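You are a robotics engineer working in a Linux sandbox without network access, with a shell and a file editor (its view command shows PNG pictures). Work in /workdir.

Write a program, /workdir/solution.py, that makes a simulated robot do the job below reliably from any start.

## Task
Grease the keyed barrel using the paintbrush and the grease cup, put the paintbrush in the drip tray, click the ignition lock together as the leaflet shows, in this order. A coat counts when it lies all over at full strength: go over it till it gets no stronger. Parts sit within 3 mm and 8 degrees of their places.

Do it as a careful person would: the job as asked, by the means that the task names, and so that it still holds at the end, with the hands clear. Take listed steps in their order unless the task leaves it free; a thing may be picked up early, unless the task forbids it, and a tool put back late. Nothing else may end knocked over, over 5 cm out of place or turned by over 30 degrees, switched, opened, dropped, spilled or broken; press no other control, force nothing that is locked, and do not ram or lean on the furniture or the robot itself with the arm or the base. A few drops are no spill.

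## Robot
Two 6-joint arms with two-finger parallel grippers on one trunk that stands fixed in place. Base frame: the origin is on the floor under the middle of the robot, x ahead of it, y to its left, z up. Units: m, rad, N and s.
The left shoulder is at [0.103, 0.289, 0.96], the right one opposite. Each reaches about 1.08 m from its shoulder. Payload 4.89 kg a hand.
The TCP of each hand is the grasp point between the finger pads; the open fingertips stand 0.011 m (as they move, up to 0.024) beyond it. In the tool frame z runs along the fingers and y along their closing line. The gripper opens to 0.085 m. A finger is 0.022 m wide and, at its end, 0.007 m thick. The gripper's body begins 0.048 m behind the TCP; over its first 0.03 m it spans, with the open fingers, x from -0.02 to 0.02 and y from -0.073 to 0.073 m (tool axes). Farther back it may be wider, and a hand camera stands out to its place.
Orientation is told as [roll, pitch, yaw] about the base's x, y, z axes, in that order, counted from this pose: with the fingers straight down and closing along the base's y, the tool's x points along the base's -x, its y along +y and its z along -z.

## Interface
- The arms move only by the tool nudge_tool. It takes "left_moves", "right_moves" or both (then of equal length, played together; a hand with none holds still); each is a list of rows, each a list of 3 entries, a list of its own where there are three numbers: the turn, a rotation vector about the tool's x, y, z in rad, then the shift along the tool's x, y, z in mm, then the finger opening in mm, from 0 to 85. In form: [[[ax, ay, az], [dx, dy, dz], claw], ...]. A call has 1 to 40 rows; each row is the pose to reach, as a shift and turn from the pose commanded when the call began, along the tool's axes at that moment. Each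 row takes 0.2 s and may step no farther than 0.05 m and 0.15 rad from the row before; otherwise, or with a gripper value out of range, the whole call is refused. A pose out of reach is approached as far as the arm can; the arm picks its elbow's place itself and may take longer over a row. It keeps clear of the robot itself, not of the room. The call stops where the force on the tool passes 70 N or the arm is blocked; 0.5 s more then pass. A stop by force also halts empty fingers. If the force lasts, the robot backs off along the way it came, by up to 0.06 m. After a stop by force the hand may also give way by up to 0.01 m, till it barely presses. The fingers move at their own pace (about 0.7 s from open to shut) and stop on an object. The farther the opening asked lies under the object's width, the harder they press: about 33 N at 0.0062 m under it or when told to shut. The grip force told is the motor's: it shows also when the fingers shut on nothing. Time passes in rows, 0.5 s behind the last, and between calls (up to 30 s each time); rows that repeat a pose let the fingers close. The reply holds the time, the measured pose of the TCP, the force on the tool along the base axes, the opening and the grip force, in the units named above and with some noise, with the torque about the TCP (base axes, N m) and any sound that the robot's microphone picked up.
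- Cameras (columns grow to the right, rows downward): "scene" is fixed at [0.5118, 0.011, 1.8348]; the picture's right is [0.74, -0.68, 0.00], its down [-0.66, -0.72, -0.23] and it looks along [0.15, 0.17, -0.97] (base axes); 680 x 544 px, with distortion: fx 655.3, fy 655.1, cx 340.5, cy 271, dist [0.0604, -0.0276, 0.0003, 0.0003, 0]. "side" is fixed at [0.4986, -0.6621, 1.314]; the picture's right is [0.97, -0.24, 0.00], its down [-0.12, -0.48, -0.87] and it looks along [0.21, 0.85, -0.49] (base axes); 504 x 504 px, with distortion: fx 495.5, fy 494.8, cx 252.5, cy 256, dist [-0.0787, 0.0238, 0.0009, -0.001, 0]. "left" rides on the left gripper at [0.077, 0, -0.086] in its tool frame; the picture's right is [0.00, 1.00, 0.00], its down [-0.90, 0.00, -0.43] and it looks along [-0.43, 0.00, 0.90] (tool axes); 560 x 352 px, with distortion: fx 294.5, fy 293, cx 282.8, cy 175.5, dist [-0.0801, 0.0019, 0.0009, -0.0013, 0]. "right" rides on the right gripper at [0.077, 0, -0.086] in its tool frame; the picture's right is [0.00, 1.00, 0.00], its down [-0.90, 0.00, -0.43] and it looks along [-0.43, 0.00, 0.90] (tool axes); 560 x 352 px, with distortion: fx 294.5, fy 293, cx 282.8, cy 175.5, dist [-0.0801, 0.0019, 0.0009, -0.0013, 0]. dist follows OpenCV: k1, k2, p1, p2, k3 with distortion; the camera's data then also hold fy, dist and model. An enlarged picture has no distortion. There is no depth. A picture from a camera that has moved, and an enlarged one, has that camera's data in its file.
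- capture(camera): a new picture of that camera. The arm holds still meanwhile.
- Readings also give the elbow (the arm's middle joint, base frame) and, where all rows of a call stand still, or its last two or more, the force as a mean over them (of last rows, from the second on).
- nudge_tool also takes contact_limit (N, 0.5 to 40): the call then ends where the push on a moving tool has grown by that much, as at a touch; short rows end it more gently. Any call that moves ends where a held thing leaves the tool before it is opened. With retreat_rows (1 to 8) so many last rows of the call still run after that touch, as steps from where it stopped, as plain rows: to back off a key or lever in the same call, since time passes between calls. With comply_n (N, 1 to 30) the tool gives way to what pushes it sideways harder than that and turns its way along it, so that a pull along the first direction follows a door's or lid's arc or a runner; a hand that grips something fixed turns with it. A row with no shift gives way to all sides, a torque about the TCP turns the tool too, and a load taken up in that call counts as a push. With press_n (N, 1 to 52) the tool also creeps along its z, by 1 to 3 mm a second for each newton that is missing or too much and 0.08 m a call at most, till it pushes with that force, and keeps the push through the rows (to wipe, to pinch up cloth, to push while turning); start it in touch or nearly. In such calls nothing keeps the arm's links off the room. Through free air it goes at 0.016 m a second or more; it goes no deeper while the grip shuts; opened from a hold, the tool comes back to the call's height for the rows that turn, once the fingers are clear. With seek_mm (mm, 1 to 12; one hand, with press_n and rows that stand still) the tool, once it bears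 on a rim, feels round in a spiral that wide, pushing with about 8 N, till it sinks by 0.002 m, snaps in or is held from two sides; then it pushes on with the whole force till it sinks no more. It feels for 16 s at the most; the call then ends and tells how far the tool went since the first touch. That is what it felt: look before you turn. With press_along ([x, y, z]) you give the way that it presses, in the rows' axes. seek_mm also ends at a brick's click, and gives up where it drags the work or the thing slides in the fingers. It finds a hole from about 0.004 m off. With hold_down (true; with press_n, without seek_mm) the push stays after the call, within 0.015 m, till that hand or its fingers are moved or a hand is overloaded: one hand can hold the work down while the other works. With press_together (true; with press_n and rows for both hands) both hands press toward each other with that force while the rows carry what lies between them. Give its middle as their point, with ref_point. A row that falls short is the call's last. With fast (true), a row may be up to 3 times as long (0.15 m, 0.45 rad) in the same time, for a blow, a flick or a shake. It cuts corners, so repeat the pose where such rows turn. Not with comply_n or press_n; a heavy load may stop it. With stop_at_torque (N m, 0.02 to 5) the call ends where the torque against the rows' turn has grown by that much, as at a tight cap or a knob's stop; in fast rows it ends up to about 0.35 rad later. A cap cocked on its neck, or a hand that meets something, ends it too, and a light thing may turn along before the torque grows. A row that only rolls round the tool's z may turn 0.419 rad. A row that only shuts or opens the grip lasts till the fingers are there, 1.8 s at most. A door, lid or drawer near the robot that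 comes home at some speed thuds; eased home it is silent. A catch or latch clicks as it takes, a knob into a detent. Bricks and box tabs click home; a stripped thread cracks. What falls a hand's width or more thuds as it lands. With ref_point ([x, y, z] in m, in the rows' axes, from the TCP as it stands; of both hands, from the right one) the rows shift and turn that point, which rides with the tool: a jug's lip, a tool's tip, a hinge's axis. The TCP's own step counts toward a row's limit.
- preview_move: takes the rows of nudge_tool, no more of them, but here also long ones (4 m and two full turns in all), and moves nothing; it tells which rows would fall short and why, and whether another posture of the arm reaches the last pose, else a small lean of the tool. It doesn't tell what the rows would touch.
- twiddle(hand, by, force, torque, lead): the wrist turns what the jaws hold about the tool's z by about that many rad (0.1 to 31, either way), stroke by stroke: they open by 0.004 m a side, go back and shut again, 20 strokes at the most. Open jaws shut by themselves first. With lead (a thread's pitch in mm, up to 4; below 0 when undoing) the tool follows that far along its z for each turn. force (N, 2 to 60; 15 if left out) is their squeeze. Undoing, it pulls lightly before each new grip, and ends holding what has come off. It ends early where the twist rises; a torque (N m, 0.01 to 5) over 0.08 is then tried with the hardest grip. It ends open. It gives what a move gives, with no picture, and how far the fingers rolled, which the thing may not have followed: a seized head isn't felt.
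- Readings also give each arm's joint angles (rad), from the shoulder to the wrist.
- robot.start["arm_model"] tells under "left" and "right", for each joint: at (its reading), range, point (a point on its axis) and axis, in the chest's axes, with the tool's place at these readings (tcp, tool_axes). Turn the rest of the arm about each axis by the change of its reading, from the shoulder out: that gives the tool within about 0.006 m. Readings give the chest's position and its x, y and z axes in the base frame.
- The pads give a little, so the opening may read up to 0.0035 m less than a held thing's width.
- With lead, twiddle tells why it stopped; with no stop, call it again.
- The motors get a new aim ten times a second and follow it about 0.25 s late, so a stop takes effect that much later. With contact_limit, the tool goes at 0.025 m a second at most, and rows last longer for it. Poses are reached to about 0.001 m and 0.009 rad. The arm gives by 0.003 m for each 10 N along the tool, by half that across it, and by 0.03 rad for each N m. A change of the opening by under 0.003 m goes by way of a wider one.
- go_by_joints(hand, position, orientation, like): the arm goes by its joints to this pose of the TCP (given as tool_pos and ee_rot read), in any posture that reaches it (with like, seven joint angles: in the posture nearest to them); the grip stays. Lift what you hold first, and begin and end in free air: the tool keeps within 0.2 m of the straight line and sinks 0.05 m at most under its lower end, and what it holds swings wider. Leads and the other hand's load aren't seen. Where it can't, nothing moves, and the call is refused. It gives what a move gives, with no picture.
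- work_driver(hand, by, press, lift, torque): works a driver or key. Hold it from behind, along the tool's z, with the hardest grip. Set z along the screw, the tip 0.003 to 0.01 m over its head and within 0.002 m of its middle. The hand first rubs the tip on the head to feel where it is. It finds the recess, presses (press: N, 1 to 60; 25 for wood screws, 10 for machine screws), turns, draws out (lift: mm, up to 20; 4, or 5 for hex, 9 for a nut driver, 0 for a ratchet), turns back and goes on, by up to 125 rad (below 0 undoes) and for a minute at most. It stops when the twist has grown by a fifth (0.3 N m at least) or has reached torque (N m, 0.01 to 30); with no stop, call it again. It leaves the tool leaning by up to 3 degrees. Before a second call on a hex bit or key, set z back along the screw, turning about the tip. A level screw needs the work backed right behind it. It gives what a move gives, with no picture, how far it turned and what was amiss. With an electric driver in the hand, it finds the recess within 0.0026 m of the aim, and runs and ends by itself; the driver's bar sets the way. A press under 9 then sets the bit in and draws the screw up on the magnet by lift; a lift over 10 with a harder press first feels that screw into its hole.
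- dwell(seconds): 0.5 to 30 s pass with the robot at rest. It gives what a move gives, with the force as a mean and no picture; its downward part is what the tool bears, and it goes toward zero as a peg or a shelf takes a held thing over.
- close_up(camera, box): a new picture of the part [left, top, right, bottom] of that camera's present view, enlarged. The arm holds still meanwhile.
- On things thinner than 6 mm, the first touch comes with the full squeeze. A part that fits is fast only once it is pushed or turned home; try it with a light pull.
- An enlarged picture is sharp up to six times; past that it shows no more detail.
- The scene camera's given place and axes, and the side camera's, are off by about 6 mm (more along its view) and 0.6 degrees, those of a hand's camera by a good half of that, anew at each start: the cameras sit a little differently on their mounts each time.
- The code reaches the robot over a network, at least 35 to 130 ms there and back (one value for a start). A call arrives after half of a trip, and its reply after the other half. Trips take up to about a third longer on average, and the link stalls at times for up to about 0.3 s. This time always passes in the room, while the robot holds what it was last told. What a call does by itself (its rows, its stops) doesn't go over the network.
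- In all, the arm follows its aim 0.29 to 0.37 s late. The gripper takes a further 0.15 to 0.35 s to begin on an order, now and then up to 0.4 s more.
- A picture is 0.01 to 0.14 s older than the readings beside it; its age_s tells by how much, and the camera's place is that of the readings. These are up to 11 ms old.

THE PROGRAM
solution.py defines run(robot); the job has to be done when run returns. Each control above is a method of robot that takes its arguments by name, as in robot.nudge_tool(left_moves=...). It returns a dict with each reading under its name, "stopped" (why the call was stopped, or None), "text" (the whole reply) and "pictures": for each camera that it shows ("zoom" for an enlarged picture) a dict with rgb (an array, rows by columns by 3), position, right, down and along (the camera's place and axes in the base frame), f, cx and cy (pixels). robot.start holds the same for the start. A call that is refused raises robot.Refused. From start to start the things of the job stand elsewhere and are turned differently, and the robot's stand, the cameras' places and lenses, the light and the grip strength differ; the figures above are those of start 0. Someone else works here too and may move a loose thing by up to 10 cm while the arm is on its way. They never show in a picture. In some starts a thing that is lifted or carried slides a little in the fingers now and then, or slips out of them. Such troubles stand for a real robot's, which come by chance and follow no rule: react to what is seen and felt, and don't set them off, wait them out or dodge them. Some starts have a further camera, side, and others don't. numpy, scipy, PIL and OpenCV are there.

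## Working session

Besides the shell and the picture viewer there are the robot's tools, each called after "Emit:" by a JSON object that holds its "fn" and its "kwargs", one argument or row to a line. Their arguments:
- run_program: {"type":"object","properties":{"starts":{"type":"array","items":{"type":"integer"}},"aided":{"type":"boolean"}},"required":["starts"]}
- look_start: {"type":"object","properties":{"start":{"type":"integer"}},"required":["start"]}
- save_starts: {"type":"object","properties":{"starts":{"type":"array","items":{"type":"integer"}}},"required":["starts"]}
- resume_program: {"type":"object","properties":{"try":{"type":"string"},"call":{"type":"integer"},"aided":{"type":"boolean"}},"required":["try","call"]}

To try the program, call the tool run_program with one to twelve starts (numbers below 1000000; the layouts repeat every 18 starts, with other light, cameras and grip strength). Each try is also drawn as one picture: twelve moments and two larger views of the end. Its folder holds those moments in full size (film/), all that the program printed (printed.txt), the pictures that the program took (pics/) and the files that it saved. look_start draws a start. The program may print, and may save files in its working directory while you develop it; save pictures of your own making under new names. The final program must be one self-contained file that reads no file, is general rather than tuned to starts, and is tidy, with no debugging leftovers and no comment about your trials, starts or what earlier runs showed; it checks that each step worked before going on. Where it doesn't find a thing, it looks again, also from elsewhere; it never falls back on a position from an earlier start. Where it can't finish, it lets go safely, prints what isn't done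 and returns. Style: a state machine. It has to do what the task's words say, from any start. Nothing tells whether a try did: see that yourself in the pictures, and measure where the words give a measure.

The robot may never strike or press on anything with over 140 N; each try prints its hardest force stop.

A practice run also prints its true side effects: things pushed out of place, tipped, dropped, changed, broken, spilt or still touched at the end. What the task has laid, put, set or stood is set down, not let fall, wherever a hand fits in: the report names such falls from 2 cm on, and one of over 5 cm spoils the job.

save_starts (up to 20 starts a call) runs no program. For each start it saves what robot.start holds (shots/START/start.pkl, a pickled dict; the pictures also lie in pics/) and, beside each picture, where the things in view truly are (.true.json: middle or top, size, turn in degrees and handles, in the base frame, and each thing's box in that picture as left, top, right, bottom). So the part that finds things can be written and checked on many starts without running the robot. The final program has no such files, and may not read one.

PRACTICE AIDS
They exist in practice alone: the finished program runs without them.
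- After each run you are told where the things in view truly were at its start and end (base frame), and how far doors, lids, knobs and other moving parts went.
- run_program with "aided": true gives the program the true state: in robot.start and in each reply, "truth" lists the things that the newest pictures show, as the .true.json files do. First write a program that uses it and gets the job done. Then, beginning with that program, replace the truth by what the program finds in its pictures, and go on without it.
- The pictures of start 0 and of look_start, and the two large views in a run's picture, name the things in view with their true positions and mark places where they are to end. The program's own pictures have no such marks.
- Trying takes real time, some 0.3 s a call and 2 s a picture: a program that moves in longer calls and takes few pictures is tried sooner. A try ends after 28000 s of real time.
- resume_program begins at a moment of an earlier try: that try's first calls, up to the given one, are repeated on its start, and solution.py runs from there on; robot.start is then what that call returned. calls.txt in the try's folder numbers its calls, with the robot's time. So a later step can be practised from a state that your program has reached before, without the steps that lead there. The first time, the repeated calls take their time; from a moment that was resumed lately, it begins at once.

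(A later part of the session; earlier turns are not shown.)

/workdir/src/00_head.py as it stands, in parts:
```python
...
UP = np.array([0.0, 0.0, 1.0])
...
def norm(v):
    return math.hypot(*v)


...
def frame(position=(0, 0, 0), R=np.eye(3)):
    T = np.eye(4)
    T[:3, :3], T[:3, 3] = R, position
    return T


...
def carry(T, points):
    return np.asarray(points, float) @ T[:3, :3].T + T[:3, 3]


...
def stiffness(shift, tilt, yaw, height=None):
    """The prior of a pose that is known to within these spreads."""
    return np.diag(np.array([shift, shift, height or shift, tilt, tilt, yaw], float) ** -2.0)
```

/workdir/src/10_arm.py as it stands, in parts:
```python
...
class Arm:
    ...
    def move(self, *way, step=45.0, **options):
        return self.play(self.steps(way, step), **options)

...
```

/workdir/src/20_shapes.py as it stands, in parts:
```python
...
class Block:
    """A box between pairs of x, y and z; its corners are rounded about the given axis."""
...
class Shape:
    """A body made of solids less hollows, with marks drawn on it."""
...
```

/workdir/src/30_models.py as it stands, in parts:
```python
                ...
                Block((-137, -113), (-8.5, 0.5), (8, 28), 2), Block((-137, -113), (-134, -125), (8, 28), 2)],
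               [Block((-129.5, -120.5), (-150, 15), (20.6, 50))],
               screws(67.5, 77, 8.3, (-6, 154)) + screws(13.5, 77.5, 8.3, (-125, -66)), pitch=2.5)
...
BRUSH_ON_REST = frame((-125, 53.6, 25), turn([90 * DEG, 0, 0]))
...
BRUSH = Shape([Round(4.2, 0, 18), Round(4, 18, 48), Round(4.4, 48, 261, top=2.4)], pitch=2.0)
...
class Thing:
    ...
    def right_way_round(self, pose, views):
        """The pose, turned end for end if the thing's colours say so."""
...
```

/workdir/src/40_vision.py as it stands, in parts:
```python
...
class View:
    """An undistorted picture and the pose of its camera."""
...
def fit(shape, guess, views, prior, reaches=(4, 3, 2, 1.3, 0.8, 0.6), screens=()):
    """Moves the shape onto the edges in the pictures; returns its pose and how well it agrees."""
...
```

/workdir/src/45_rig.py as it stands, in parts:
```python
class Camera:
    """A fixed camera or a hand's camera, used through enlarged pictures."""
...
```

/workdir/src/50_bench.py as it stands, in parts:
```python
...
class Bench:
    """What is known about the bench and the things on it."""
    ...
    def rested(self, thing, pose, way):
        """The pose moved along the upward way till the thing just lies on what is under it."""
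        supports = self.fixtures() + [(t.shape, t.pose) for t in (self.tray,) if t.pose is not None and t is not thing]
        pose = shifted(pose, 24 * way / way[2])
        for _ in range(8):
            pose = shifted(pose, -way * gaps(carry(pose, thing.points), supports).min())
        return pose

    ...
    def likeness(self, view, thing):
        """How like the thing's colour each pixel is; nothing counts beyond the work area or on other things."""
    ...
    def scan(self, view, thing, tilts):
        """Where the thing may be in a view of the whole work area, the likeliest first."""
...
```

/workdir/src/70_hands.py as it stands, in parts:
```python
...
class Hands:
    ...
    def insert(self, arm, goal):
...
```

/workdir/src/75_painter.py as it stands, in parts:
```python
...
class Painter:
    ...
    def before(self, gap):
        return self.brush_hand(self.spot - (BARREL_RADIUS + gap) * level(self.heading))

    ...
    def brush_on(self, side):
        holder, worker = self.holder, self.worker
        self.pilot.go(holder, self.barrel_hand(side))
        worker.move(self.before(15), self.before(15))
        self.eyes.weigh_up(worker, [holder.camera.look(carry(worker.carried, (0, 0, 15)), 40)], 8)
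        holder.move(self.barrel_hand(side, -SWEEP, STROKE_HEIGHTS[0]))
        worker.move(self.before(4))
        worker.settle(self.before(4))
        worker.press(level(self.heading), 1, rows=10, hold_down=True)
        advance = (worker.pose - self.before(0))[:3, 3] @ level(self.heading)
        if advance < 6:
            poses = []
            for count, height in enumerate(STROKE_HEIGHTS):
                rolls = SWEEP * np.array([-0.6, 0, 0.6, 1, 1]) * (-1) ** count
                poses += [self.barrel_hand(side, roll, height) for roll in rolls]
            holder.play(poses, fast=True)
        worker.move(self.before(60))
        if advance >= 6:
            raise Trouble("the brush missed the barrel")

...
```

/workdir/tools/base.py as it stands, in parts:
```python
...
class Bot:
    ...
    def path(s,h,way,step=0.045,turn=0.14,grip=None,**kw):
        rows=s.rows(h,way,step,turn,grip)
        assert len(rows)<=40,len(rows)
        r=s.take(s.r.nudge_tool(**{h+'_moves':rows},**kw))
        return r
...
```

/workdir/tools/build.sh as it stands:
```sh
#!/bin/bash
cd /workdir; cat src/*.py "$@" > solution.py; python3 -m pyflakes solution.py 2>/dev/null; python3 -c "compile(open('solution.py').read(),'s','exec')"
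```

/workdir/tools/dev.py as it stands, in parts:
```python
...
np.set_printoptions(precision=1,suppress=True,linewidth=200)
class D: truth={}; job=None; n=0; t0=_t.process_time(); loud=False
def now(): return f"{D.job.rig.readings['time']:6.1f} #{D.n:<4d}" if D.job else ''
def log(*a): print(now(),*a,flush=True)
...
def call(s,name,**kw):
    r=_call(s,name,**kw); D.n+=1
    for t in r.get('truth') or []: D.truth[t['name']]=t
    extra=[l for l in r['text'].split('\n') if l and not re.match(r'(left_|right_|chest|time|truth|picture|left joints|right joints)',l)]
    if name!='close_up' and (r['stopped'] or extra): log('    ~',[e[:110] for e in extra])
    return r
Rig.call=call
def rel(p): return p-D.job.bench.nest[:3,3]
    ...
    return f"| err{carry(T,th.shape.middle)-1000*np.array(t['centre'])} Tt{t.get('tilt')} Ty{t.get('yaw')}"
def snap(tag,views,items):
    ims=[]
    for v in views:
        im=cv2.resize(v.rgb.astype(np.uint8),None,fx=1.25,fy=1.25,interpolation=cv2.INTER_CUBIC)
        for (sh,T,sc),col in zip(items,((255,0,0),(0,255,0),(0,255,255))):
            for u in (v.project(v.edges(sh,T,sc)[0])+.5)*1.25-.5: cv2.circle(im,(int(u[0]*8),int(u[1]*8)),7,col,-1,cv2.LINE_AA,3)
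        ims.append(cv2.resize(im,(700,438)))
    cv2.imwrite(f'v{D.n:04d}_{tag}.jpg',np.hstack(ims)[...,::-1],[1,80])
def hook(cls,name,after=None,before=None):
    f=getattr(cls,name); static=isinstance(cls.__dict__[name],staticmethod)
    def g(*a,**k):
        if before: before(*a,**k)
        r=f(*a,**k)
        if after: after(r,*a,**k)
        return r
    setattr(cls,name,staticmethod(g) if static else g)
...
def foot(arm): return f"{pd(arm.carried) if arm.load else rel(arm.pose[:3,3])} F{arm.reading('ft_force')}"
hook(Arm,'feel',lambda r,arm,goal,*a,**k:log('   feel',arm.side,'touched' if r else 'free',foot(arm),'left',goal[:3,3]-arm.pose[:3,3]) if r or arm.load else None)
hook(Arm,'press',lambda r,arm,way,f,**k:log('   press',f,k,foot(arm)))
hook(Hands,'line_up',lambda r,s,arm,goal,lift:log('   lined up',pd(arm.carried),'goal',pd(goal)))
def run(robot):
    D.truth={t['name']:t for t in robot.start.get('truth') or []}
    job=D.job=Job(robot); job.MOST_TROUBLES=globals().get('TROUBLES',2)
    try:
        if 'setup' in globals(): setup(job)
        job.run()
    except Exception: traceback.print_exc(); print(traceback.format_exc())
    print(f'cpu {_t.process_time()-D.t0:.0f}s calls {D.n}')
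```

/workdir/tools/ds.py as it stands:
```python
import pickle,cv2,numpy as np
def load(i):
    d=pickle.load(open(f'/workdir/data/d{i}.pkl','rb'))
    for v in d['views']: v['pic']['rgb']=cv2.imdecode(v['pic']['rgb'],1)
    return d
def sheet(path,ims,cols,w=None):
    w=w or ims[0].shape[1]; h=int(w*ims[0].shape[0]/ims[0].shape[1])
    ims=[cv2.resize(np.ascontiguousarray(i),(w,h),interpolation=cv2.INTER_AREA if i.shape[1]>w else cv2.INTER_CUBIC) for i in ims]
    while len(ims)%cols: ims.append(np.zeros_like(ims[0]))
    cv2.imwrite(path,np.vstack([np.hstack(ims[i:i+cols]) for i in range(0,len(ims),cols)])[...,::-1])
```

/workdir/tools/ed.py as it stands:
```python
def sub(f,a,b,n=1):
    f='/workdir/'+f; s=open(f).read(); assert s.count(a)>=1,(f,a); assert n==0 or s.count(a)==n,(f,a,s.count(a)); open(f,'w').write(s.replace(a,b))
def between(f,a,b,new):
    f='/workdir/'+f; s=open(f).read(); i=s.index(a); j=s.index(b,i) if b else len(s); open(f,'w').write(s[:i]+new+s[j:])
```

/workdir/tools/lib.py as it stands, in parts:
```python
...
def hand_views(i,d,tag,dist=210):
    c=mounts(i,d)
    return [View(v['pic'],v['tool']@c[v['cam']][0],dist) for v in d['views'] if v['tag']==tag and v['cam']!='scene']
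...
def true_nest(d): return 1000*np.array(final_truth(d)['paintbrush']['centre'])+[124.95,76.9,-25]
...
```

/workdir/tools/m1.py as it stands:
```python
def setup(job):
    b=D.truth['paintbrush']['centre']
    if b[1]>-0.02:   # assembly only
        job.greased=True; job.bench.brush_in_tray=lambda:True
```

```bash
cd /workdir; python3 - <<'E'
import sys; sys.path.insert(0,'tools')
from ed import *
sub('src/75_painter.py','''        worker.move(self.before(60))
        if advance''','''        worker.aim = worker.pose
        worker.move(self.before(60))
        if advance''')
f='tools/dev.py'
sub(f,"    for t in r.get('truth') or []: D.truth[t['name']]=t\n","""    for t in r.get('truth') or []:
        o=D.truth.get(t['name']); D.truth[t['name']]=t; k=lambda t:1000*np.array(t.get('centre') or t['top'])
        if o and norm((k(o)-k(t))[:2])>3 and not any(a.load and a.load.thing.name==t['name'] for a in s.arms) and t['name'] not in D.handled: log('    MOVED',t['name'],k(o),k(t),o.get('yaw'),t.get('yaw'),t.get('tilt'))
    D.handled|={a.load.thing.name for a in s.arms if a.load}
""")
sub(f,"class D: truth={};","class D: truth={}; handled=set(); rec=[];")
sub(f,"def snap(tag,views,items):\n","""def snap(tag,views,items):
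    D.rec.append(dict(n=D.n,tag=tag,pose=items[0][1],truth=dict(D.truth),nest=D.job.bench.nest,arms=[(a.pose,a.opening) for a in D.job.rig.arms],
        views=[dict(jpg=cv2.imencode('.jpg',v.rgb.astype(np.uint8),[1,95])[1],pose=v.pose,f=v.f,cx=v.centre[0],cy=v.centre[1],distance=v.distance) for v in views]))
""")
sub(f,"def run(robot):","""_search=View.search
def search(s,shape,pose,radius,*a,**k):
    r=_search(s,shape,pose,radius,*a,**k)
    if radius==3 and 'likeness' in k: D.scores.append(round(r[1],2))
    return r
View.search=search
D.scores=[]
def a_survey(r,s):
    if D.scores: log('  scores',D.scores)
    D.scores=[]
hook(Eyes,'survey',a_survey)
_look=Camera.look
def look(s,*a): D.view=_look(s,*a); return D.view
Camera.look=look
def a_strength(r,s,side): log('  strength',side,np.round(100*r).astype(int)); snap(f'coat{side}',[D.view],[(Shape([Block((-2.2,2.2),sorted((side*6.5,side*6.4)),(9,27.5),0.01,axis=1)]),s.holder.carried,())])
hook(Painter,'strength',a_strength)
hook(Arm,'ease',lambda r,arm:log('   eased',foot(arm)))
hook(Hands,'let_go',lambda r,s,arm,w:log('   let go',arm.side))
def run(robot):""")
sub(f,"    print(f'cpu","    pickle.dump(D.rec,open('rec.pkl','wb'))\n    print(f'cpu")
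sub(f,"lambda r,arm,way,f,**k:log('   press',f,k,foot(arm))","lambda r,arm,way,f,*a,**k:log('   press',f,k,foot(arm))")
sub(f,"globals().get('TROUBLES',2)","globals().get('TROUBLES',3)")
E
cat tmp/t16.py; cat tmp/t17.py | head -30
```

```text
import sys; sys.path.insert(0,'/workdir/tools')
from lib import *
class Rb:
    def __init__(s,st): s.start=st
def desc(p,th):
    if p is None: return 'NONE'
    h=inverse(th.pose)@p.grasp; tips=carry(h,[0,0,tip_length(p.width)]); H=p.goal@h
    return f"{p.arm.side[0]} c{p.cost:.1f} w{p.width:.0f} a{angle_between(h[:3,2],-UP)/DEG:.0f} z{tips[2]:.0f} s{angle_between(p.grasp[:3,2],-UP)/DEG:.0f} g{tilt_of(p.goal)/DEG:.0f}"
def solve_(th,planner):
    global line
    line+=f' | {th.name[-4:]} '
    for k in range(4):
        p=planner(th); line+=desc(p,th) if p else ''
        if p: return p
        o=P.in_the_way(th,planner) or th
        p=P.to_spot(o); line+=f'[stage {o.name[-4:]} '+desc(p,o)+'] '
        if p is None: return
        o.pose=p.goal
        if tilt_of(p.goal)<.6: o.pose=b.rested(o,frame(p.goal[:3,3],swing(p.goal[:3,2],UP)@p.goal[:3,:3]),UP)
for i in map(int,sys.argv[1:]):
    d=pickle.load(open(f'data/d{i}.pkl','rb')); rig=Rig(Rb(d['start'])); b=Bench(); b.nest=frame(true_nest(d)); P=Planner(rig,b)
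    for th,p in zip(b.things,pickle.load(open(f'data/scan{i}.pkl','rb'))): th.pose=p
    for th,p in zip(b.parts,pickle.load(open(f'data/close{i}.pkl','rb'))): th.pose=shifted(p,UP*.4)
    b.brush.pose=b.nest@BRUSH_ON_REST; t0=time.time(); line=f'{i:2d} '
    p=solve_(b.barrel,P.to_hold); b.barrel.pose=None
    q=solve_(b.brush,P.to_paint)
    if q: line+=f' lift{q.goal[2,3]-b.tray.pose[2,3]-8.4:.0f} tip{-q.goal[1,2]:.0f}'; b.brush.pose=b.rested(b.brush,q.goal,UP)
    b.barrel.pose=p.goal; line+=f' spot{(p.goal[:3,3]-b.nest[:3,3]).round()}'
    for th in b.parts:
        p=solve_(th,P.to_seat)
        if p is None: break
        th.pose=p.goal; b.fitted.append(th)
    print(line,f'{time.time()-t0:.0f}s',flush=True)
import sys; sys.path.insert(0,'/workdir/tools')
from lib import *
M=pickle.load(open('data/mosaics.pkl','rb'))
ims=[]
for i in map(int,sys.argv[1:]):
    im=np.clip(M[i][0]['rgb'],0,255).astype(np.uint8).copy(); cv2.putText(im,str(i),(10,50),0,1.6,(255,0,0),3); ims.append(im)
sheet('tmp/m.png',ims,3,520)
for i in range(18):
    d=pickle.load(open(f'data/d{i}.pkl','rb')); n=true_nest(d); b=Bench()
    print(i,n[:2].round(),' | '.join(f"{t.name[-4:]} {(p[:3,3]-n).round().astype(int)} t{tilt_of(p)/DEG:.0f}"+(f"h{bearing(p[:3,2])/DEG:.0f}" if tilt_of(p)>.1 else '') for t,p in zip(b.parts,pickle.load(open(f'data/close{i}.pkl','rb')))))
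```

```bash
cd /workdir; export OMP_NUM_THREADS=1; cat > tmp/t25.py <<'E'
import sys; sys.path.insert(0,'/workdir/tools')
from lib import *
M=pickle.load(open('data/mosaics.pkl','rb'))
for i in range(0,18,2):
    d=load(i); b=Bench(); b.nest=frame(true_nest(d)); v=View(M[i][0],M[i][1],1100)
    t0=time.time(); r=b.scan(v,b.brush,b.brush.usual); t1=time.time()-t0
    g=b.nest@BRUSH_ON_REST
    print(i,f'{t1:.1f}s',len(r),[(carry(p,BRUSH.middle)-carry(g,BRUSH.middle)).round(1) for p in r[:2]],r[0][:3,2], v.search(BRUSH,g,3,likeness=b.likeness(v,b.brush))[1], b.rested(b.brush,g,UP)[2,3]-740)
    p=fit(BRUSH,r[0],hand_views(i,d,'brush',300),stiffness(4,.04,.25,3))[0]; print('   ',carry(p,BRUSH.middle)-carry(g,BRUSH.middle),b.brush.right_way_round(p,hand_views(i,d,'brush',300))[:3,2])
E
python3 -c "
import pickle; M=pickle.load(open('data/mosaics.pkl','rb')); print(type(M[0]),[type(x) for x in M[0]])"; (python3 tmp/t25.py &  python3 tmp/t16.py 5 14 3; wait)
```

```text
<class 'tuple'> [<class 'dict'>, <class 'numpy.ndarray'>, <class 'numpy.ndarray'>, <class 'dict'>]
 5  | rrel [stage rrel l c5.3 w23 a95 z44 s1 g90] [stage rrel l c5.6 w23 a65 z43 s25 g0] l c0.0 w6 a0 z40 s0 g0 | rush r c4.3 w8 a60 z84 s30 g90 lift13 tip1 spot[ 25. 205.   8.] | base r c1.0 w32 a0 z13 s1 g0 | otor [stage otor r c4.8 w22 a85 z15 s16 g22] r c2.8 w22 a0 z13 s0 g0 | ring l c4.3 w28 a0 z2 s1 g0 | sing r c0.1 w24 a0 z20 s0 g0 |  cap l c2.5 w30 a0 z4 s0 g0 | rrel l c0.1 w6 a0 z40 s0 g0 47s
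0 5.7s 10 [array([ 0.6, -2.6,  3. ]), array([0.3, 1.8, 5.9])] [-0. -1. -0.] 0.5556812286376953 27.488967895507812
    [ 0.59 -0.76  1.49] [ 0.01 -1.   -0.01]
2 5.7s 10 [array([ 0.2, -4.1,  3. ]), array([ 0.1, -3.5,  3. ])] [ 0. -1. -0.] 0.5906249284744263 27.488967895507812
    [-2.01 -2.45  4.4 ] [-0.   -1.    0.01]
4 7.0s 10 [array([ 0.2, -2.1,  5.4]), array([ 0.3, -0.6,  4.6])] [ 0. -1. -0.] 0.5212773680686951 27.488967895507812
    [ 0.47 -1.39  0.14] [ 0.01 -1.   -0.03]
6 4.5s 10 [array([-0.5, -2.9,  2.7]), array([ 0.1, -1.7,  2.1])] [ 0. -1. -0.] 0.607458233833313 27.488967895507812
    [ 0.25 -0.81  0.16] [ 0.01 -1.   -0.02]
8 6.0s 10 [array([-1.1, -0.8,  2.9]), array([-0.9, -0.2,  3. ])] [-0. -1. -0.] 0.5187888145446777 27.488967895507812
    [ 0.77 -1.44 -0.99] [ 0.01 -1.   -0.03]
10 5.7s 10 [array([-0.1, -2.3,  3. ]), array([ 0.3, -2.1,  3. ])] [ 0. -1. -0.] 0.5642119646072388 27.488967895507812
    [-1.04 -1.93  2.64] [ 0.   -1.   -0.01]
12 4.9s 10 [array([ 0.2, -2.9,  3. ]), array([ -0.1, -21.8,   5.7])] [ 0. -1. -0.] 0.5791478157043457 27.488967895507812
    [-0.44 -1.5   1.02] [ 0.   -1.   -0.01]
14 5.2s 10 [array([ 0.3, -1.7,  3. ]), array([0.2, 1.8, 2.9])] [ 0. -1. -0.] 0.5274685621261597 27.488967895507812
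    [ 0.73 -1.45  0.21] [-0.   -1.   -0.02]
16 4.8s 10 [array([-1.4, -2.1,  6.1]), array([-0. , -1.6,  2.9])] [ 0. -1. -0.] 0.590294361114502 27.488967895507812
    [-2.62 -3.52  5.59] [-0. -1. -0.]
14  | rrel l c0.1 w6 a0 z40 s0 g0 | rush r c4.7 w8 a60 z92 s30 g90 lift16 tip1 spot[-35. 295.   0.] | base l c1.0 w32 a0 z13 s0 g0 | otor [stage otor l c1.6 w22 a15 z9 s15 g0] l c2.8 w22 a0 z13 s0 g0 | ring [stage ring l c3.6 w28 a25 z3 s7 g22] l c4.8 w28 a0 z2 s0 g0 | sing l c0.2 w24 a0 z20 s0 g0 |  cap l c3.3 w30 a0 z5 s1 g0 | rrel l c0.2 w6 a7 z42 s7 g0 31s
 3  | rrel l c0.0 w6 a0 z40 s0 g0 | rush r c4.7 w8 a60 z100 s30 g90 lift13 tip1 spot[-35. 130.   8.] | base l c0.9 w32 a0 z13 s1 g0 | otor [stage otor l c2.1 w22 a105 z6 s15 g90] [stage otor l c2.6 w22 a75 z14 s15 g22] l c2.8 w22 a0 z13 s0 g0 | ring l c5.2 w28 a0 z2 s1 g0 | sing l c0.1 w24 a0 z20 s1 g0 |  cap l c3.1 w30 a7 z5 s32 g0 | rrel l c0.1 w6 a0 z40 s0 g0 41s
```

```bash
cd /workdir; export OMP_NUM_THREADS=1; python3 - <<'E'
import sys; sys.path.insert(0,'tools')
from ed import *
sub('src/30_models.py','[Block((-129.5, -120.5), (-150, 15), (20.6, 50))]','[Block((-132.5, -117.5), (-150, 15), (20.7, 50))]')
E
python3 tmp/t25.py | cut -c1-150; tools/build.sh tools/dev.py tools/m1.py; python3 - <<'E'
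import sys; sys.path.insert(0,'tools')
from ds import *
for i in range(18):
    d=pickle.load(open(f'data/d{i}.pkl','rb')); print(i,[t['centre'][1] for t in d['start']['truth'] if t['name']=='paintbrush'],end=' ')
E
```

```text
0 4.8s 10 [array([ 0.9, -2.4,  0.1]), array([ 1. ,  1.7, -0.2])] [-0. -1. -0.] 0.5556812286376953 24.988889694213867
    [1.09 0.04 0.35] [ 0. -1. -0.]
2 4.5s 10 [array([ 0.7, -3.4,  0. ]), array([ 0.6, -0.5, -0.3])] [ 0. -1. -0.] 0.5906249284744263 24.988889694213867
    [ 0.47 -0.82 -1.02] [ 0.   -1.   -0.01]
4 5.1s 10 [array([ 0.9, -2. ,  0. ]), array([ 0.9, -1. , -0.2])] [ 0. -1. -0.] 0.5212773680686951 24.988889694213867
    [ 0.79 -0.32 -0.55] [ 0.   -1.   -0.01]
6 4.2s 10 [array([ 0.2, -2.7,  0. ]), array([ 0.6, -1.6, -0.1])] [ 0. -1. -0.] 0.607458233833313 24.988889694213867
    [ 0.37 -0.27 -0.12] [ 0.   -1.   -0.01]
8 5.4s 10 [array([-0.5, -1. ,  0. ]), array([-0.5, -0.2, -0.3])] [-0. -1. -0.] 0.5187888145446777 24.988889694213867
    [ 0.86 -0.83 -1.21] [-0.   -1.   -0.01]
10 4.3s 10 [array([ 0.7, -2.6, -0. ]), array([ 1.1, -2.3, -0.2])] [ 0. -1. -0.] 0.5642119646072388 24.988889694213867
    [ 0.43 -0.57 -0.6 ] [ 0.   -1.   -0.01]
12 3.6s 10 [array([ 0.8, -2.5,  0. ]), array([  0.8, -21.9,   1.5])] [ 0. -1. -0.] 0.5791478157043457 24.988889694213867
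    [ 0.25 -0.47 -0.59] [ 0.   -1.   -0.01]
14 4.9s 10 [array([ 0.7, -1.8,  0.1]), array([ 0.6,  1.3, -0.2])] [ 0. -1. -0.] 0.5274685621261597 24.988889694213867
    [ 0.91 -0.91 -0.19] [-0.01 -1.   -0.01]
16 3.9s 10 [array([ 0.4, -1.3,  0. ]), array([ 0.8, -1.4, -0.2])] [ 0. -1. -0.] 0.590294361114502 24.988889694213867
    [ 0.54 -0.64 -1.55] [ 0.   -1.   -0.01]
0 [0.006] 1 [-0.044] 2 [-0.144] 3 [0.006] 4 [-0.094] 5 [-0.094] 6 [-0.044] 7 [-0.044] 8 [-0.044] 9 [-0.094] 10 [-0.044] 11 [-0.044] 12 [0.056] 13 [-0.144] 14 [-0.044] 15 [0.006] 16 [-0.094] 17 [0.006] 
```

```bash
cd /workdir; cat > tools/m1.py <<'E'
def setup(job):
    b=D.truth['paintbrush']['centre']
    if abs(b[1]+0.094)>0.02:   # assembly only
        job.greased=True; job.bench.brush_in_tray=lambda:True
E
tools/build.sh tools/dev.py tools/m1.py
```

```text
(no output)
```

Emit:
{"fn": "run_program", "kwargs": {
  "starts": [16,4,5,9,0,3,2,6,11,12,13,14],
  "aided": true
}}

```text
start 16: the program ran to its end; ended at 430 s after 154 calls; force stops 0; side effects: none; picture: runs/025_start16/film.png
truly, at the start (base frame, m): paintbrush middle [0.641, -0.094, 0.765], turned 90.0 degrees; keyed barrel middle [0.586, -0.191, 0.77], turned 143.0 degrees; grease cup middle [0.762, -0.186, 0.766], turned -69.0 degrees; drip tray top [0.882, -0.112, 0.744], turned -90.0 degrees; switch base middle [0.896, 0.167, 0.752], turned 8.0 degrees; contact rotor middle [0.637, 0.118, 0.749], turned -79.0 degrees; detent ring middle [0.581, 0.008, 0.744], turned -166.0 degrees; ignition housing middle [0.834, 0.09, 0.769], turned 37.0 degrees; face cap middle [0.587, 0.106, 0.745], turned 5.0 degrees
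truly, at the end (base frame, m): paintbrush middle [0.641, -0.091, 0.765], turned 90.0 degrees; keyed barrel middle [0.618, 0.015, 0.747], turned -15.0 degrees; grease cup middle [0.762, -0.186, 0.766], turned -69.0 degrees; drip tray top [0.882, -0.112, 0.744], turned -90.0 degrees; switch base middle [0.896, 0.167, 0.752], turned 8.0 degrees; contact rotor middle [0.637, 0.118, 0.749], turned -79.0 degrees; detent ring middle [0.58, 0.008, 0.744], turned -166.0 degrees; ignition housing middle [0.834, 0.09, 0.769], turned 37.0 degrees; face cap middle [0.587, 0.106, 0.745], turned 5.0 degrees
F[1.1 0.2 0.1] left [0.4 0.5 0. ]
 230.4 #84      lined up [-125.5   53.    41. ] t90 y0 goal [-125.1   53.4   25. ] t90 y0
 234.4 #85       ~ ['stopped in row 17 (right hand): the force on the tool changed by as much as was asked; the commanded pose now ']
 234.4 #85      feel right touched [-124.6   52.9   26.1] t90 y0 F[-1.   0.4  0.6] left [ -0.5   0.5 -11.3]
 237.1 #87      let go right
 238.4 #88      eased [-369.3  578.2  279.6] F[-0.3  0.3  0.5]
  238 s  SURVEY
 256.8 #99     inspect keyed barrel [-104.2   -6.7  -15.8] t21 y-93 s0.00 | err[ 33.9 -35.1   4.9] Tt94 Ty-15.0
 275.3 #103    inspect keyed barrel [-141.    32.1    6.9] t95 y-81 s0.41 | err[-22.1  -4.1  -2.5] Tt94 Ty-15.0
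 287.1 #107    inspect keyed barrel [  88.  -224.2    2.1] t84 y-101 s0.28 | err[ 264.8 -260.7   -1.7] Tt94 Ty-15.0
 300.1 #111    inspect keyed barrel [94.4 47.9 13. ] t1 y6 s0.26 | err[242.7  15.9  35.7] Tt94 Ty-15.0
 307.5 #113    scores [0.59, 0.7, 0.61, 0.43, 0.7, 0.72, 0.44, 0.59]
  308 s  TAKE_BARREL
trouble: the keyed barrel cannot be taken where it lies
  308 s  RECOVER
 317.2 #114     eased [-104.2 -179.5  254. ] F[ 0.3  0.  -0.7]
 318.6 #115     eased [ 79.1  35.  144.2] F[-0.2  0.9 -0.5]
  319 s  SURVEY
 340.8 #127    inspect keyed barrel [-141.7   15.2    2.1] t89 y-101 s0.48 | err[-22.6 -10.9  -4.3] Tt94 Ty-15.0
 364.4 #132    inspect keyed barrel [-141.4   31.4    2.6] t89 y-81 s0.42 | err[-22.6  -5.   -3.6] Tt94 Ty-15.0
 376.9 #136    inspect keyed barrel [  96.7 -239.2   -3.7] t4 y169 s0.27 | err[ 242.8 -271.9   18.9] Tt94 Ty-15.0
 390.4 #140    inspect keyed barrel [96.9 47.7  4.8] t23 y93 s0.26 | err[239.5   5.3  25.1] Tt94 Ty-15.0
 397.9 #142    scores [0.59, 0.7, 0.61, 0.43, 0.69, 0.35, 0.44, 0.59, 0.06]
  398 s  TAKE_BARREL
trouble: the keyed barrel cannot be taken where it lies
  398 s  RECOVER
 408.7 #143     eased [-105.7 -183.5  256.7] F[ 0.4 -1.2  0.6]
 410.1 #144     eased [ 79.4  35.8 144.4] F[ 0.6 -0.4 -0.2]
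  410 s  SURVEY
 419.5 #152    scores [0.59, 0.7, 0.61, 0.43, 0.69, 0.35, 0.44, 0.59, 0.16]
  420 s  TAKE_BARREL
trouble: the keyed barrel cannot be taken where it lies
  420 s  GIVE_UP
 428.3 #153     eased [-368.5 -540.6  277.8] F[-0.5  0.9 -0.3]
 429.6 #154     eased [-364.9  578.4  277.8] F[-0.3  0.5 -0.2]
not done: greasing the barrel; the brush in the drip tray; fitting the switch base; fitting the contact rotor; fitting the detent ring; fitting the ignition housing; fitting the face cap; fitting the keyed barrel
cpu 129s calls 154

start 4: the program ran to its end; ended at 882 s after 338 calls; force stops 0; side effects: none; picture: runs/025_start4/film.png
truly, at the start (base frame, m): paintbrush middle [0.641, -0.094, 0.765], turned 90.0 degrees; keyed barrel middle [0.912, 0.188, 0.77], turned -105.0 degrees; grease cup middle [0.737, -0.204, 0.766], turned 131.0 degrees; drip tray top [0.868, -0.107, 0.744], turned -90.0 degrees; switch base middle [0.735, 0.216, 0.76], turned 62.0 degrees; contact rotor middle [0.641, 0.19, 0.749], turned 10.0 degrees; detent ring middle [0.868, 0.122, 0.744], turned -5.0 degrees; ignition housing middle [0.594, 0.126, 0.761], turned -101.0 degrees; face cap middle [0.805, -0.046, 0.755], turned -5.0 degrees
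truly, at the end (base frame, m): paintbrush middle [0.675, -0.279, 0.743], turned 120.0 degrees; keyed barrel middle [0.657, -0.072, 0.778], turned -76.0 degrees; grease cup middle [0.737, -0.204, 0.766], turned 131.0 degrees; drip tray top [0.868, -0.107, 0.744], turned -90.0 degrees; switch base middle [0.735, 0.216, 0.76], turned 62.0 degrees; contact rotor middle [0.641, 0.19, 0.749], turned 10.0 degrees; detent ring middle [0.868, 0.122, 0.744], turned -5.0 degrees; ignition housing middle [0.594, 0.126, 0.761], turned -101.0 degrees; face cap middle [0.805, -0.046, 0.755], turned -5.0 degrees
el right free [ -28.1 -185.9   45.4] t18 y31 F[ 0.2 -0.8 -0.4] left [-0.8 -0.2  0.5]
 758.9 #294      ~ ['stopped in row 9 (right hand): the force on the tool changed by as much as was asked; the commanded pose now l']
 758.9 #294     feel right touched [ -28.6 -185.9   39.6] t18 y31 F[1.2 0.8 0.4] left [ -0.3  -0.2 -13.7]
 772.4 #299    weigh paintbrush [-98.6 -70.7  97.4] t89 y30 s0.51 tool d[1.2 0.3 1.9][0.1 1.5 0.2] | err[ 0.6 -1.   2.5] Tt38 Ty119.0
 779.7 #303     press 1 {'rows': 10, 'hold_down': True} [-106.1  -61.8  100.1] t90 y31 F[-0.1 -1.1 -0.3]
 804.1 #309    weigh paintbrush [-98.  -72.9 102.5] t90 y29 s0.43 tool d[-0.3 -1.2 -0.1][ 0.  -0.1  0.9] | err[ 0.1 -0.8  2.1] Tt38 Ty119.0
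 810.3 #312     press 1 {'rows': 10, 'hold_down': True} [-105.8  -60.5  100.3] t90 y30 F[-0.5 -0.7 -0.4]
 833.8 #319    weigh keyed barrel [-109.4  -55.3   82.2] t0 y-167 s0.65 tool d[ 1.6  0.2 -0.1][-0.2  0.1 -0.3] | err[ 0.3 -0.5  1.7] Tt0 Ty105.0
 833.8 #320    strength 1 [36 22 23 23 35 38]
 843.5 #324    weigh keyed barrel [-107.7  -54.3   82.6] t0 y12 s0.63 tool d[-2.  -0.2 -0.1][0.2 0.  0.3] | err[1.  0.5 1.2] Tt0 Ty-76.0
 843.5 #325    strength -1 [36 23 24 23 35 38]
trouble: the coat does not get even
  844 s  RECOVER
 845.8 #326     eased [-157.2 -150.   127.3] t90 y30 F[ 0.3  0.4 -0.7]
trouble: there is no room to put down the paintbrush
  846 s  RECOVER
 847.3 #327     eased [-157.2 -150.   127.3] t90 y30 F[ 0.1  0.  -0.7]
trouble: there is no room to put down the paintbrush
  847 s  RECOVER
 848.7 #328     eased [-157.2 -150.   127.3] t90 y30 F[ 0.1 -0.5 -0.2]
trouble: there is no room to put down the paintbrush
  849 s  GIVE_UP
 850.2 #329     eased [-157.2 -150.   127.3] t90 y30 F[ 0.3  0.2 -0.9]
 855.0 #330      ~ ['stopped in row 21 (left hand): the force on the tool changed by as much as was asked; the commanded pose now l']
 855.0 #330     feel left touched [-107.4  -54.6    9.3] t0 y12 F[-0.1  0.6  1.3] left [ -0.3   0.1 -73.2]
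 857.9 #332     let go left
 870.6 #334      ~ ['stopped in row 30 (right hand): the force on the tool changed by as much as was asked; the commanded pose now ']
 870.6 #334     feel right touched [-156.8 -150.2   17.1] t90 y30 F[0.6 0.  0.7] left [ -0.4   0.2 -25.3]
 873.5 #336     let go right
not done: greasing the barrel; the brush in the drip tray; fitting the switch base; fitting the contact rotor; fitting the detent ring; fitting the ignition housing; fitting the face cap; fitting the keyed barrel
cpu 87s calls 338

start 5: the program ran to its end; ended at 328 s after 129 calls; force stops 0; side effects: none; picture: runs/025_start5/film.png
truly, at the start (base frame, m): paintbrush middle [0.641, -0.094, 0.765], turned 90.0 degrees; keyed barrel middle [0.756, -0.008, 0.764], turned -9.0 degrees; grease cup middle [0.724, -0.212, 0.766], turned -95.0 degrees; drip tray top [0.865, -0.105, 0.744], turned -91.0 degrees; switch base middle [0.733, 0.107, 0.76], turned 58.0 degrees; contact rotor middle [0.792, -0.097, 0.751], turned -1.0 degrees; detent ring middle [0.596, 0.084, 0.744], turned -12.0 degrees; ignition housing middle [0.619, 0.267, 0.761], turned -175.0 degrees; face cap middle [0.884, 0.164, 0.745], turned 9.0 degrees
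truly, at the end (base frame, m): paintbrush middle [0.641, -0.094, 0.765], turned 90.0 degrees; keyed barrel middle [0.764, 0.171, 0.755], turned 145.0 degrees; grease cup middle [0.724, -0.212, 0.766], turned -95.0 degrees; drip tray top [0.865, -0.105, 0.744], turned -91.0 degrees; switch base middle [0.733, 0.107, 0.76], turned 58.0 degrees; contact rotor middle [0.792, -0.097, 0.751], turned -1.0 degrees; detent ring middle [0.596, 0.084, 0.744], turned -12.0 degrees; ignition housing middle [0.619, 0.267, 0.761], turned -175.0 degrees; face cap middle [0.884, 0.164, 0.745], turned 9.0 degrees
t95 y81 s0.51 | err[0.1 0.3 0.8] Tt96 Ty-9.0
 228.9 #81     inspect keyed barrel [ 47.6 -19.3  -3.2] t29 y-99 s0.29 | err[ 46.3 -20.   -1.3] Tt96 Ty-9.0
  229 s  TAKE_BARREL
 228.9 #81     grip keyed barrel left c5.4 w22.6 a95 z44 lean1 goal [ 24.3 205.1  15.3] t90 y-55
 246.0 #84     refine keyed barrel [-39.4  13.9  27.5] t95 y81 s0.55 d[-0.6 -0.3 -0. ][ 0.  -0.   0.1] | err[-0.5  0.1  0.8] Tt96 Ty-9.0
 251.6 #87     gripped w=23.7 f=42
 260.2 #90      feel left free [ 24.  205.   23.1] t90 y-55 F[ 0.4  0.6 -0.7] left [0.1 0.3 0.2]
 265.5 #93     weigh keyed barrel [ 23.5 204.5  22.2] t89 y-55 s0.50 tool d[-0.4 -0.2  1.1][-0.3 -1.1  0.3] | err[ 0.5  0.5 -0.2] Tt90 Ty-66.0
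 266.8 #94      lined up [ 24.6 204.7  23.5] t90 y-55 goal [ 24.3 205.1  15.3] t90 y-55
 269.6 #95       ~ ['stopped in row 11 (left hand): the force on the tool changed by as much as was asked; the commanded pose now l']
 269.6 #95      feel left touched [ 23.5 204.6  15.3] t90 y-55 F[0.1 0.  0.6] left [  0.8   0.5 -10. ]
 272.6 #97      let go left
 280.9 #101    inspect keyed barrel [ 21.9 205.5  16. ] t93 y-55 s0.59 | err[ 0.1  0.2 -0.3] Tt94 Ty145.0
trouble: the keyed barrel cannot be taken where it lies
  281 s  RECOVER
 289.2 #102     eased [-43.3  26.7 153.5] F[-0.6 -0.7 -0.2]
 290.5 #103     eased [ -9.4 185.3 120.4] F[0.4 1.3 0. ]
  290 s  SURVEY
 300.3 #111    scores [0.62, 0.71, 0.49, 0.46, 0.39, 0.71, 0.46, 0.49, 0.22]
  300 s  TAKE_BARREL
trouble: the keyed barrel cannot be taken where it lies
  300 s  RECOVER
 309.0 #112     eased [-366.2 -543.1  280.4] F[-0.5 -0.4  0.2]
 310.3 #113     eased [-366.   577.   279.4] F[-0.7 -0.5  0. ]
  310 s  SURVEY
 310.3 #119    scores [0.62, 0.71, 0.49, 0.46, 0.39, 0.71, 0.46, 0.49, 0.22]
  310 s  TAKE_BARREL
trouble: the keyed barrel cannot be taken where it lies
  310 s  RECOVER
 318.1 #120     eased [-366.2 -543.1  280.4] F[-0.2  0.4 -0.3]
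 319.3 #121     eased [-366.   577.   279.4] F[0.3 0.8 0.3]
  319 s  SURVEY
 319.3 #127    scores [0.63, 0.71, 0.49, 0.46, 0.39, 0.71, 0.46, 0.49, 0.22]
  319 s  TAKE_BARREL
trouble: the keyed barrel cannot be taken where it lies
  319 s  GIVE_UP
 327.1 #128     eased [-366.2 -543.1  280.4] F[ 0.6 -0.5 -0.1]
 328.4 #129     eased [-366.   577.   279.4] F[-1.1  0.4 -0.1]
not done: greasing the barrel; the brush in the drip tray; fitting the switch base; fitting the contact rotor; fitting the detent ring; fitting the ignition housing; fitting the face cap; fitting the keyed barrel
cpu 102s calls 129

start 9: the program ran to its end; ended at 1006 s after 427 calls; force stops 0; side effects: none; picture: runs/025_start9/film.png
truly, at the start (base frame, m): paintbrush middle [0.691, -0.094, 0.765], turned 90.0 degrees; keyed barrel middle [0.883, 0.173, 0.778], turned -76.0 degrees; grease cup middle [0.773, -0.21, 0.766], turned -23.0 degrees; drip tray top [0.918, -0.107, 0.744], turned -90.0 degrees; switch base middle [0.681, 0.206, 0.752], turned 3.0 degrees; contact rotor middle [0.836, -0.095, 0.751], turned 7.0 degrees; detent ring middle [0.729, -0.028, 0.744], turned -132.0 degrees; ignition housing middle [0.634, 0.087, 0.761], turned 157.0 degrees; face cap middle [0.769, 0.237, 0.749], turned 29.0 degrees
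truly, at the end (base frame, m): paintbrush middle [0.814, -0.148, 0.753], turned 137.0 degrees; keyed barrel middle [0.782, 0.099, 0.778], turned -90.0 degrees; grease cup middle [0.773, -0.21, 0.766], turned -23.0 degrees; drip tray top [0.918, -0.107, 0.744], turned -90.0 degrees; switch base middle [0.681, 0.206, 0.752], turned 3.0 degrees; contact rotor middle [0.836, -0.095, 0.751], turned 7.0 degrees; detent ring middle [0.729, -0.028, 0.744], turned -132.0 degrees; ignition housing middle [0.634, 0.087, 0.761], turned 157.0 degrees; face cap middle [0.769, 0.237, 0.749], turned 29.0 degrees
24.1   54.3   41.8] t91 y-0 s0.50 d[ 0.9  0.2 -0. ][ 0.2 -0.   0.3] | err[ 0.8 -0.2 13.4] Tt43 Ty90.0
 894.8 #379    gripped w=5.3 f=29
  896 s  GREASE
 906.2 #384    weigh keyed barrel [-109.8  -54.4   85. ] t0 y-166 s0.63 tool d[ 0.7 -0.2 -1.3][0.  0.4 0.1] | err[0.9 0.7 0.1] Tt0 Ty105.0
 906.2 #385    strength 1 [35 22 24 25 37 39]
 915.6 #389    weigh keyed barrel [-109.2  -54.9   83.9] t0 y15 s0.60 tool d[-1.3 -0.1 -0.1][ 0.2  0.1 -0.7] | err[0.8 0.2 1. ] Tt0 Ty-76.0
 915.6 #390    strength -1 [36 22 23 24 35 39]
 923.8 #393    refine grease cup [ -42.9 -193.3    0.2] t1 y0 s0.60 d[-0.1  0.2  0. ][-0.   0.1 -0. ] | err[ 0.4 -0.  -0.1] Tt0 Ty-23.0
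 928.5 #395     feel right free [ -41.5 -192.7   45.4] t18 y32 F[ 0.1  0.9 -0.2] left [-0.5  0.1  0.8]
 930.0 #396      ~ ['stopped in row 4 (right hand): the force on the tool changed by as much as was asked; the commanded pose now l']
 930.0 #396     feel right touched [ -42.3 -193.3   43.3] t18 y32 F[-0.8 -0.9  0.7] left [  0.3   0.4 -17.1]
 940.1 #401    weigh paintbrush [-104.   -74.    95.8] t89 y32 s0.32 tool d[1.3 3.2 5.5][ 0.   1.1 -0. ] | err[-3.3 -0.2 11.2] Tt52 Ty122.0
 947.9 #406     press 1 {'rows': 10, 'hold_down': True} [-106.4  -59.7  100.6] t90 y32 F[ 0.1 -0.4  0.9]
 953.5 #407      ~ ['stopped in row 26 (right hand): the held thing left the tool; the commanded pose is now the measured one']
trouble: the paintbrush slipped out of the right hand
  954 s  GIVE_UP
 954.9 #408     eased [ -54.5 -137.   117.3] F[-0.6 -0.1 -0.1]
 956.2 #409     eased [-111.8  -56.2   86.2] t0 y66 F[ 1.3 -0.1 -0.6]
 969.0 #412     feel left free [-36.  115.7  15.9] t0 y0 F[ 0.1 -0.3 -0.2] left [ 1.  -0.7  0.1]
 974.3 #415    weigh keyed barrel [-37.4 115.7  15.7] t0 y-1 s0.57 tool d[ 1.4 -0.   0.3][0.  0.2 1. ] | err[-0.4 -0.3  0.8] Tt0 Ty-91.0
 977.7 #418     lined up [-35.6 115.2  15.5] t0 y-0 goal [-35.1 115.    8. ] t0 y-0
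 980.0 #419      ~ ['stopped in row 9 (left hand): the force on the tool changed by as much as was asked; the commanded pose now li']
 980.0 #419     feel left touched [-34.5 115.6   8.8] t0 y-0 F[-0.4  0.6  0.7] left [ -0.7  -0.6 -10.8]
 983.0 #421     let go left
 992.4 #425    inspect keyed barrel [-33.9 115.7   7.4] t0 y1 s0.69 | err[-0.  -0.3 -1.5] Tt0 Ty-90.0
not done: greasing the barrel; the brush in the drip tray; fitting the switch base; fitting the contact rotor; fitting the detent ring; fitting the ignition housing; fitting the face cap; fitting the keyed barrel
cpu 88s calls 427

start 0: the program ran to its end; ended at 610 s after 280 calls; force stops 0; side effects: none; picture: runs/025_start0/film.png
truly, at the start (base frame, m): paintbrush middle [0.641, 0.006, 0.765], turned 90.0 degrees; keyed barrel middle [0.819, 0.29, 0.778], turned 135.0 degrees; grease cup middle [0.761, -0.115, 0.766], turned 47.0 degrees; drip tray top [0.868, -0.007, 0.744], turned -90.0 degrees; switch base middle [0.582, -0.072, 0.752], turned -4.0 degrees; contact rotor middle [0.643, 0.351, 0.749], turned -116.0 degrees; detent ring middle [0.758, 0.38, 0.744], turned 26.0 degrees; ignition housing middle [0.762, 0.227, 0.769], turned 152.0 degrees; face cap middle [0.685, 0.088, 0.745], turned 173.0 degrees
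truly, at the end (base frame, m): paintbrush middle [0.641, 0.006, 0.765], turned 90.0 degrees; keyed barrel middle [0.766, 0.083, 0.808], turned 92.0 degrees; grease cup middle [0.761, -0.115, 0.766], turned 47.0 degrees; drip tray top [0.868, -0.007, 0.744], turned -90.0 degrees; switch base middle [0.759, 0.083, 0.762], turned -88.0 degrees; contact rotor middle [0.767, 0.083, 0.773], turned -128.0 degrees; detent ring middle [0.767, 0.084, 0.778], turned 73.0 degrees; ignition housing middle [0.766, 0.083, 0.79], turned 94.0 degrees; face cap middle [0.766, 0.083, 0.808], turned -165.0 degrees
.5  0.5] Tt0 Ty173.0
 513.5 #223    gripped w=29.8 f=33
 519.1 #226     feel right free [ 0.5 -1.2 81.2] t0 y-60 F[-0.5  0.1  0. ] left [-0.3  1.2 -0.2]
 524.5 #229    weigh face cap [ 0.9 -1.1 81. ] t1 y-60 s0.55 tool d[-0.6 -0.3  0.3][ 0.2  1.4 -0.1] | err[ 0.8  0.  -0.6] Tt4 Ty-171.0
 524.5 #229    refine ignition housing [ 0.8 -0.2 29.5] t0 y2 s0.48 d[-0.1 -0.8 -0.3][-0.2  0.1  0.2] | err[-0.5 -0.2  0.2] Tt0 Ty92.0
 528.5 #232     lined up [ 0.4  0.1 76.9] t0 y-58 goal [ 0.8 -0.2 63. ] t0 y-58
 531.1 #233      ~ ['stopped in row 9 (right hand): the force on the tool changed by as much as was asked; the commanded pose now l']
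 531.1 #233     feel right touched [ 1.1  0.4 63.9] t0 y-58 F[-0.6 -0.1  0.8] left [-0.3 -0.5 -3.9]
 533.5 #234      ~ ['heard: snap']
 533.5 #234     press 20 {'rows': 8} [ 2.2  0.2 59.9] t1 y-58 F[-0.6  0.1 18. ]
 537.7 #237     eased [ 1.4 -0.2 60.3] t0 y-58 F[0.3 1.5 2. ]
 540.9 #239     let go right
 540.9 #241    refine face cap [ 0.3 -0.1 62.8] t1 y-58 s0.70 d[-0.5  0.2 -0.2][ 0.3 -0.8  0. ] | err[ 0.  -0.1  0.2] Tt0 Ty-165.0
  541 s  SURVEY
 553.1 #249    scores [0.62, 0.77, 0.55, 0.28]
  553 s  FIT_PART
 553.1 #249    grip keyed barrel left c0.2 w6.4 a0 z40 lean0 goal [ 0.  0. 39.] t0 y0
 561.7 #251    refine keyed barrel [ 52.5 206.1   9. ] t0 y45 s0.71 d[-0.3 -0.5  0. ][ 0.1  0.1 -0. ] | err[-0.7 -0.8  0.3] Tt0 Ty135.0
 568.4 #255    gripped w=6.3 f=32
 574.7 #258     feel left free [ 0.2  0.5 82.6] t0 y0 F[-0.2  0.1 -1. ] left [-0.3 -0.3  0.4]
 580.1 #261    weigh keyed barrel [-0.   0.6 82.6] t1 y1 s0.60 tool d[ 0.2  0.3 -0.1][ 0.   0.6 -1.2] | err[0.1 0.6 0.9] Tt0 Ty90.0
 580.1 #261    refine ignition housing [-0.   0.2 29.6] t0 y3 s0.51 d[-0.8  0.5  0.1][-0.1  0.1  1.5] | err[-0.3  0.3  0.3] Tt0 Ty94.0
 583.5 #263     lined up [ 0.6  0.2 79.3] t0 y3 goal [-0.   0.2 39. ] t0 y3
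 587.0 #264      ~ ['stopped in row 15 (left hand): the force on the tool changed by as much as was asked; the commanded pose now l']
 587.0 #264     feel left touched [-0.4  0.2 54.2] t0 y3 F[-0.2 -0.3 -1.4] left [  0.5  -0.  -18.2]
 589.4 #265      ~ ['heard: snap']
 589.4 #265     press 20 {'rows': 8} [ 0.6  0.  39.6] t0 y3 F[-2.2  0.4 17.8]
 593.6 #268     eased [-0.  -0.  39.9] t0 y3 F[1.  0.7 2.2]
 596.6 #270     let go left
 596.6 #272    refine keyed barrel [ 0.5  0.6 39.7] t1 y2 s0.63 d[0.5 0.4 0.7][ 0.5 -0.3 -0.9] | err[0.1 0.4 0.9] Tt0 Ty92.0
  597 s  SURVEY
 608.6 #280    scores [0.62, 0.77, 0.55]
the job is done
cpu 135s calls 280

start 3: the program ran to its end; ended at 678 s after 252 calls; force stops 0; side effects: none; picture: runs/025_start3/film.png
truly, at the start (base frame, m): paintbrush middle [0.691, 0.006, 0.765], turned 90.0 degrees; keyed barrel middle [0.933, 0.249, 0.77], turned -116.0 degrees; grease cup middle [0.806, -0.107, 0.766], turned -90.0 degrees; drip tray top [0.918, -0.007, 0.744], turned -90.0 degrees; switch base middle [0.638, -0.019, 0.752], turned -167.0 degrees; contact rotor middle [0.832, -0.057, 0.751], turned -8.0 degrees; detent ring middle [0.639, 0.188, 0.744], turned 150.0 degrees; ignition housing middle [0.659, 0.306, 0.761], turned 52.0 degrees; face cap middle [0.76, 0.106, 0.751], turned -177.0 degrees
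truly, at the end (base frame, m): paintbrush middle [0.691, 0.006, 0.765], turned 90.0 degrees; keyed barrel middle [0.933, 0.249, 0.77], turned -116.0 degrees; grease cup middle [0.806, -0.107, 0.766], turned -90.0 degrees; drip tray top [0.918, -0.007, 0.744], turned -90.0 degrees; switch base middle [0.808, 0.083, 0.762], turned -91.0 degrees; contact rotor middle [0.832, -0.057, 0.751], turned -8.0 degrees; detent ring middle [0.639, 0.188, 0.744], turned 150.0 degrees; ignition housing middle [0.659, 0.306, 0.761], turned 52.0 degrees; face cap middle [0.749, 0.103, 0.754], turned 179.0 degrees
ight hand did not get hold of the contact rotor
  489 s  RECOVER
 490.4 #177     eased [-75.6  25.2  71.7] F[ 0.7  0.4 -0.4]
 491.7 #178     eased [-414.9  478.1  281.9] F[-0.3  0.1  0.7]
  492 s  SURVEY
 510.0 #189    inspect contact rotor [-55.6  18.2  -2.8] t21 y-146 s0.56 | err[-73.6 160.5  -4.5] Tt90 Ty-8.0
 527.5 #194    inspect contact rotor [  17.1 -131.1   12.2] t90 y-7 s0.00 | err[-0.  -0.3  2. ] Tt90 Ty-8.0
 543.2 #199    inspect contact rotor [ 8.8 -4.7 27.4] t100 y60 s0.35 | err[  0.5 130.6  15.7] Tt90 Ty-8.0
 553.5 #203    inspect contact rotor [  93.8 -220.2    9.3] t93 y-90 s0.33 | err[ 68.8 -80.4  -1.4] Tt90 Ty-8.0
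 553.5 #203    scores [0.61, 0.71, 0.54, 0.75, 0.46, 0.3, 0.35]
  554 s  FIT_PART
 553.5 #203    grip contact rotor left c5.6 w22 a0 z13 lean21 goal [ 0.  0. 24.] t0 y-180
 564.5 #205    refine contact rotor [-57.5  18.8  -2.8] t21 y-147 s0.45 d[-1.9  0.6 -0. ][ 0.  0. -0.] | err[-75.5 161.1  -4.6] Tt90 Ty-8.0
 574.8 #212     let go left
trouble: the left hand did not get hold of the contact rotor
  575 s  RECOVER
 576.1 #213     eased [  81.5 -208.3  120.7] F[-0.5  0.8 -0.1]
 577.5 #214     eased [-70.   42.4  70.6] F[-0.2 -0.9  0.1]
  578 s  SURVEY
 599.3 #226    inspect contact rotor [-56.2  20.4  -3.7] t21 y-146 s0.55 | err[-74.1 162.7  -5.5] Tt90 Ty-8.0
 615.8 #231    inspect contact rotor [  17.4 -131.1   12.2] t90 y-7 s0.00 | err[ 0.3 -0.3  2.1] Tt90 Ty-8.0
 631.5 #236    inspect contact rotor [ 8.2 -4.8 27.2] t102 y58 s0.36 | err[ -0.3 130.3  15.2] Tt90 Ty-8.0
 642.4 #240    inspect contact rotor [  94.8 -220.2    9.6] t94 y-90 s0.33 | err[ 69.8 -80.5  -1.2] Tt90 Ty-8.0
 642.4 #240    scores [0.61, 0.71, 0.54, 0.74, 0.45, 0.3, 0.36]
  642 s  FIT_PART
 642.4 #240    grip contact rotor left c6.9 w22 a7 z13 lean18 goal [ 0.  0. 24.] t0 y-150
 656.3 #242    refine contact rotor [-57.   21.2  -3.7] t21 y-146 s0.46 d[-0.8  0.8 -0. ][ 0.  -0.   0.2] | err[-74.9 163.5  -5.5] Tt90 Ty-8.0
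 662.8 #246      MOVED face cap [757. 108. 751.] [751. 107. 756.] -173.0 -167.0 73
 664.5 #247      MOVED face cap [751. 107. 756.] [749. 103. 754.] -167.0 179.0 90
 665.9 #248     let go left
trouble: the left hand did not get hold of the contact rotor
  666 s  GIVE_UP
 667.2 #249     eased [  83.  -209.4  118.4] F[ 0.4 -0.2 -0.4]
 668.6 #250     eased [-62.4  42.9  70.1] F[-0.5 -0.3 -0.8]
not done: fitting the contact rotor; fitting the detent ring; fitting the ignition housing; fitting the face cap; fitting the keyed barrel
cpu 170s calls 252

start 2: the program ran to its end; ended at 550 s after 245 calls; force stops 0; side effects: none; picture: runs/025_start2/film.png
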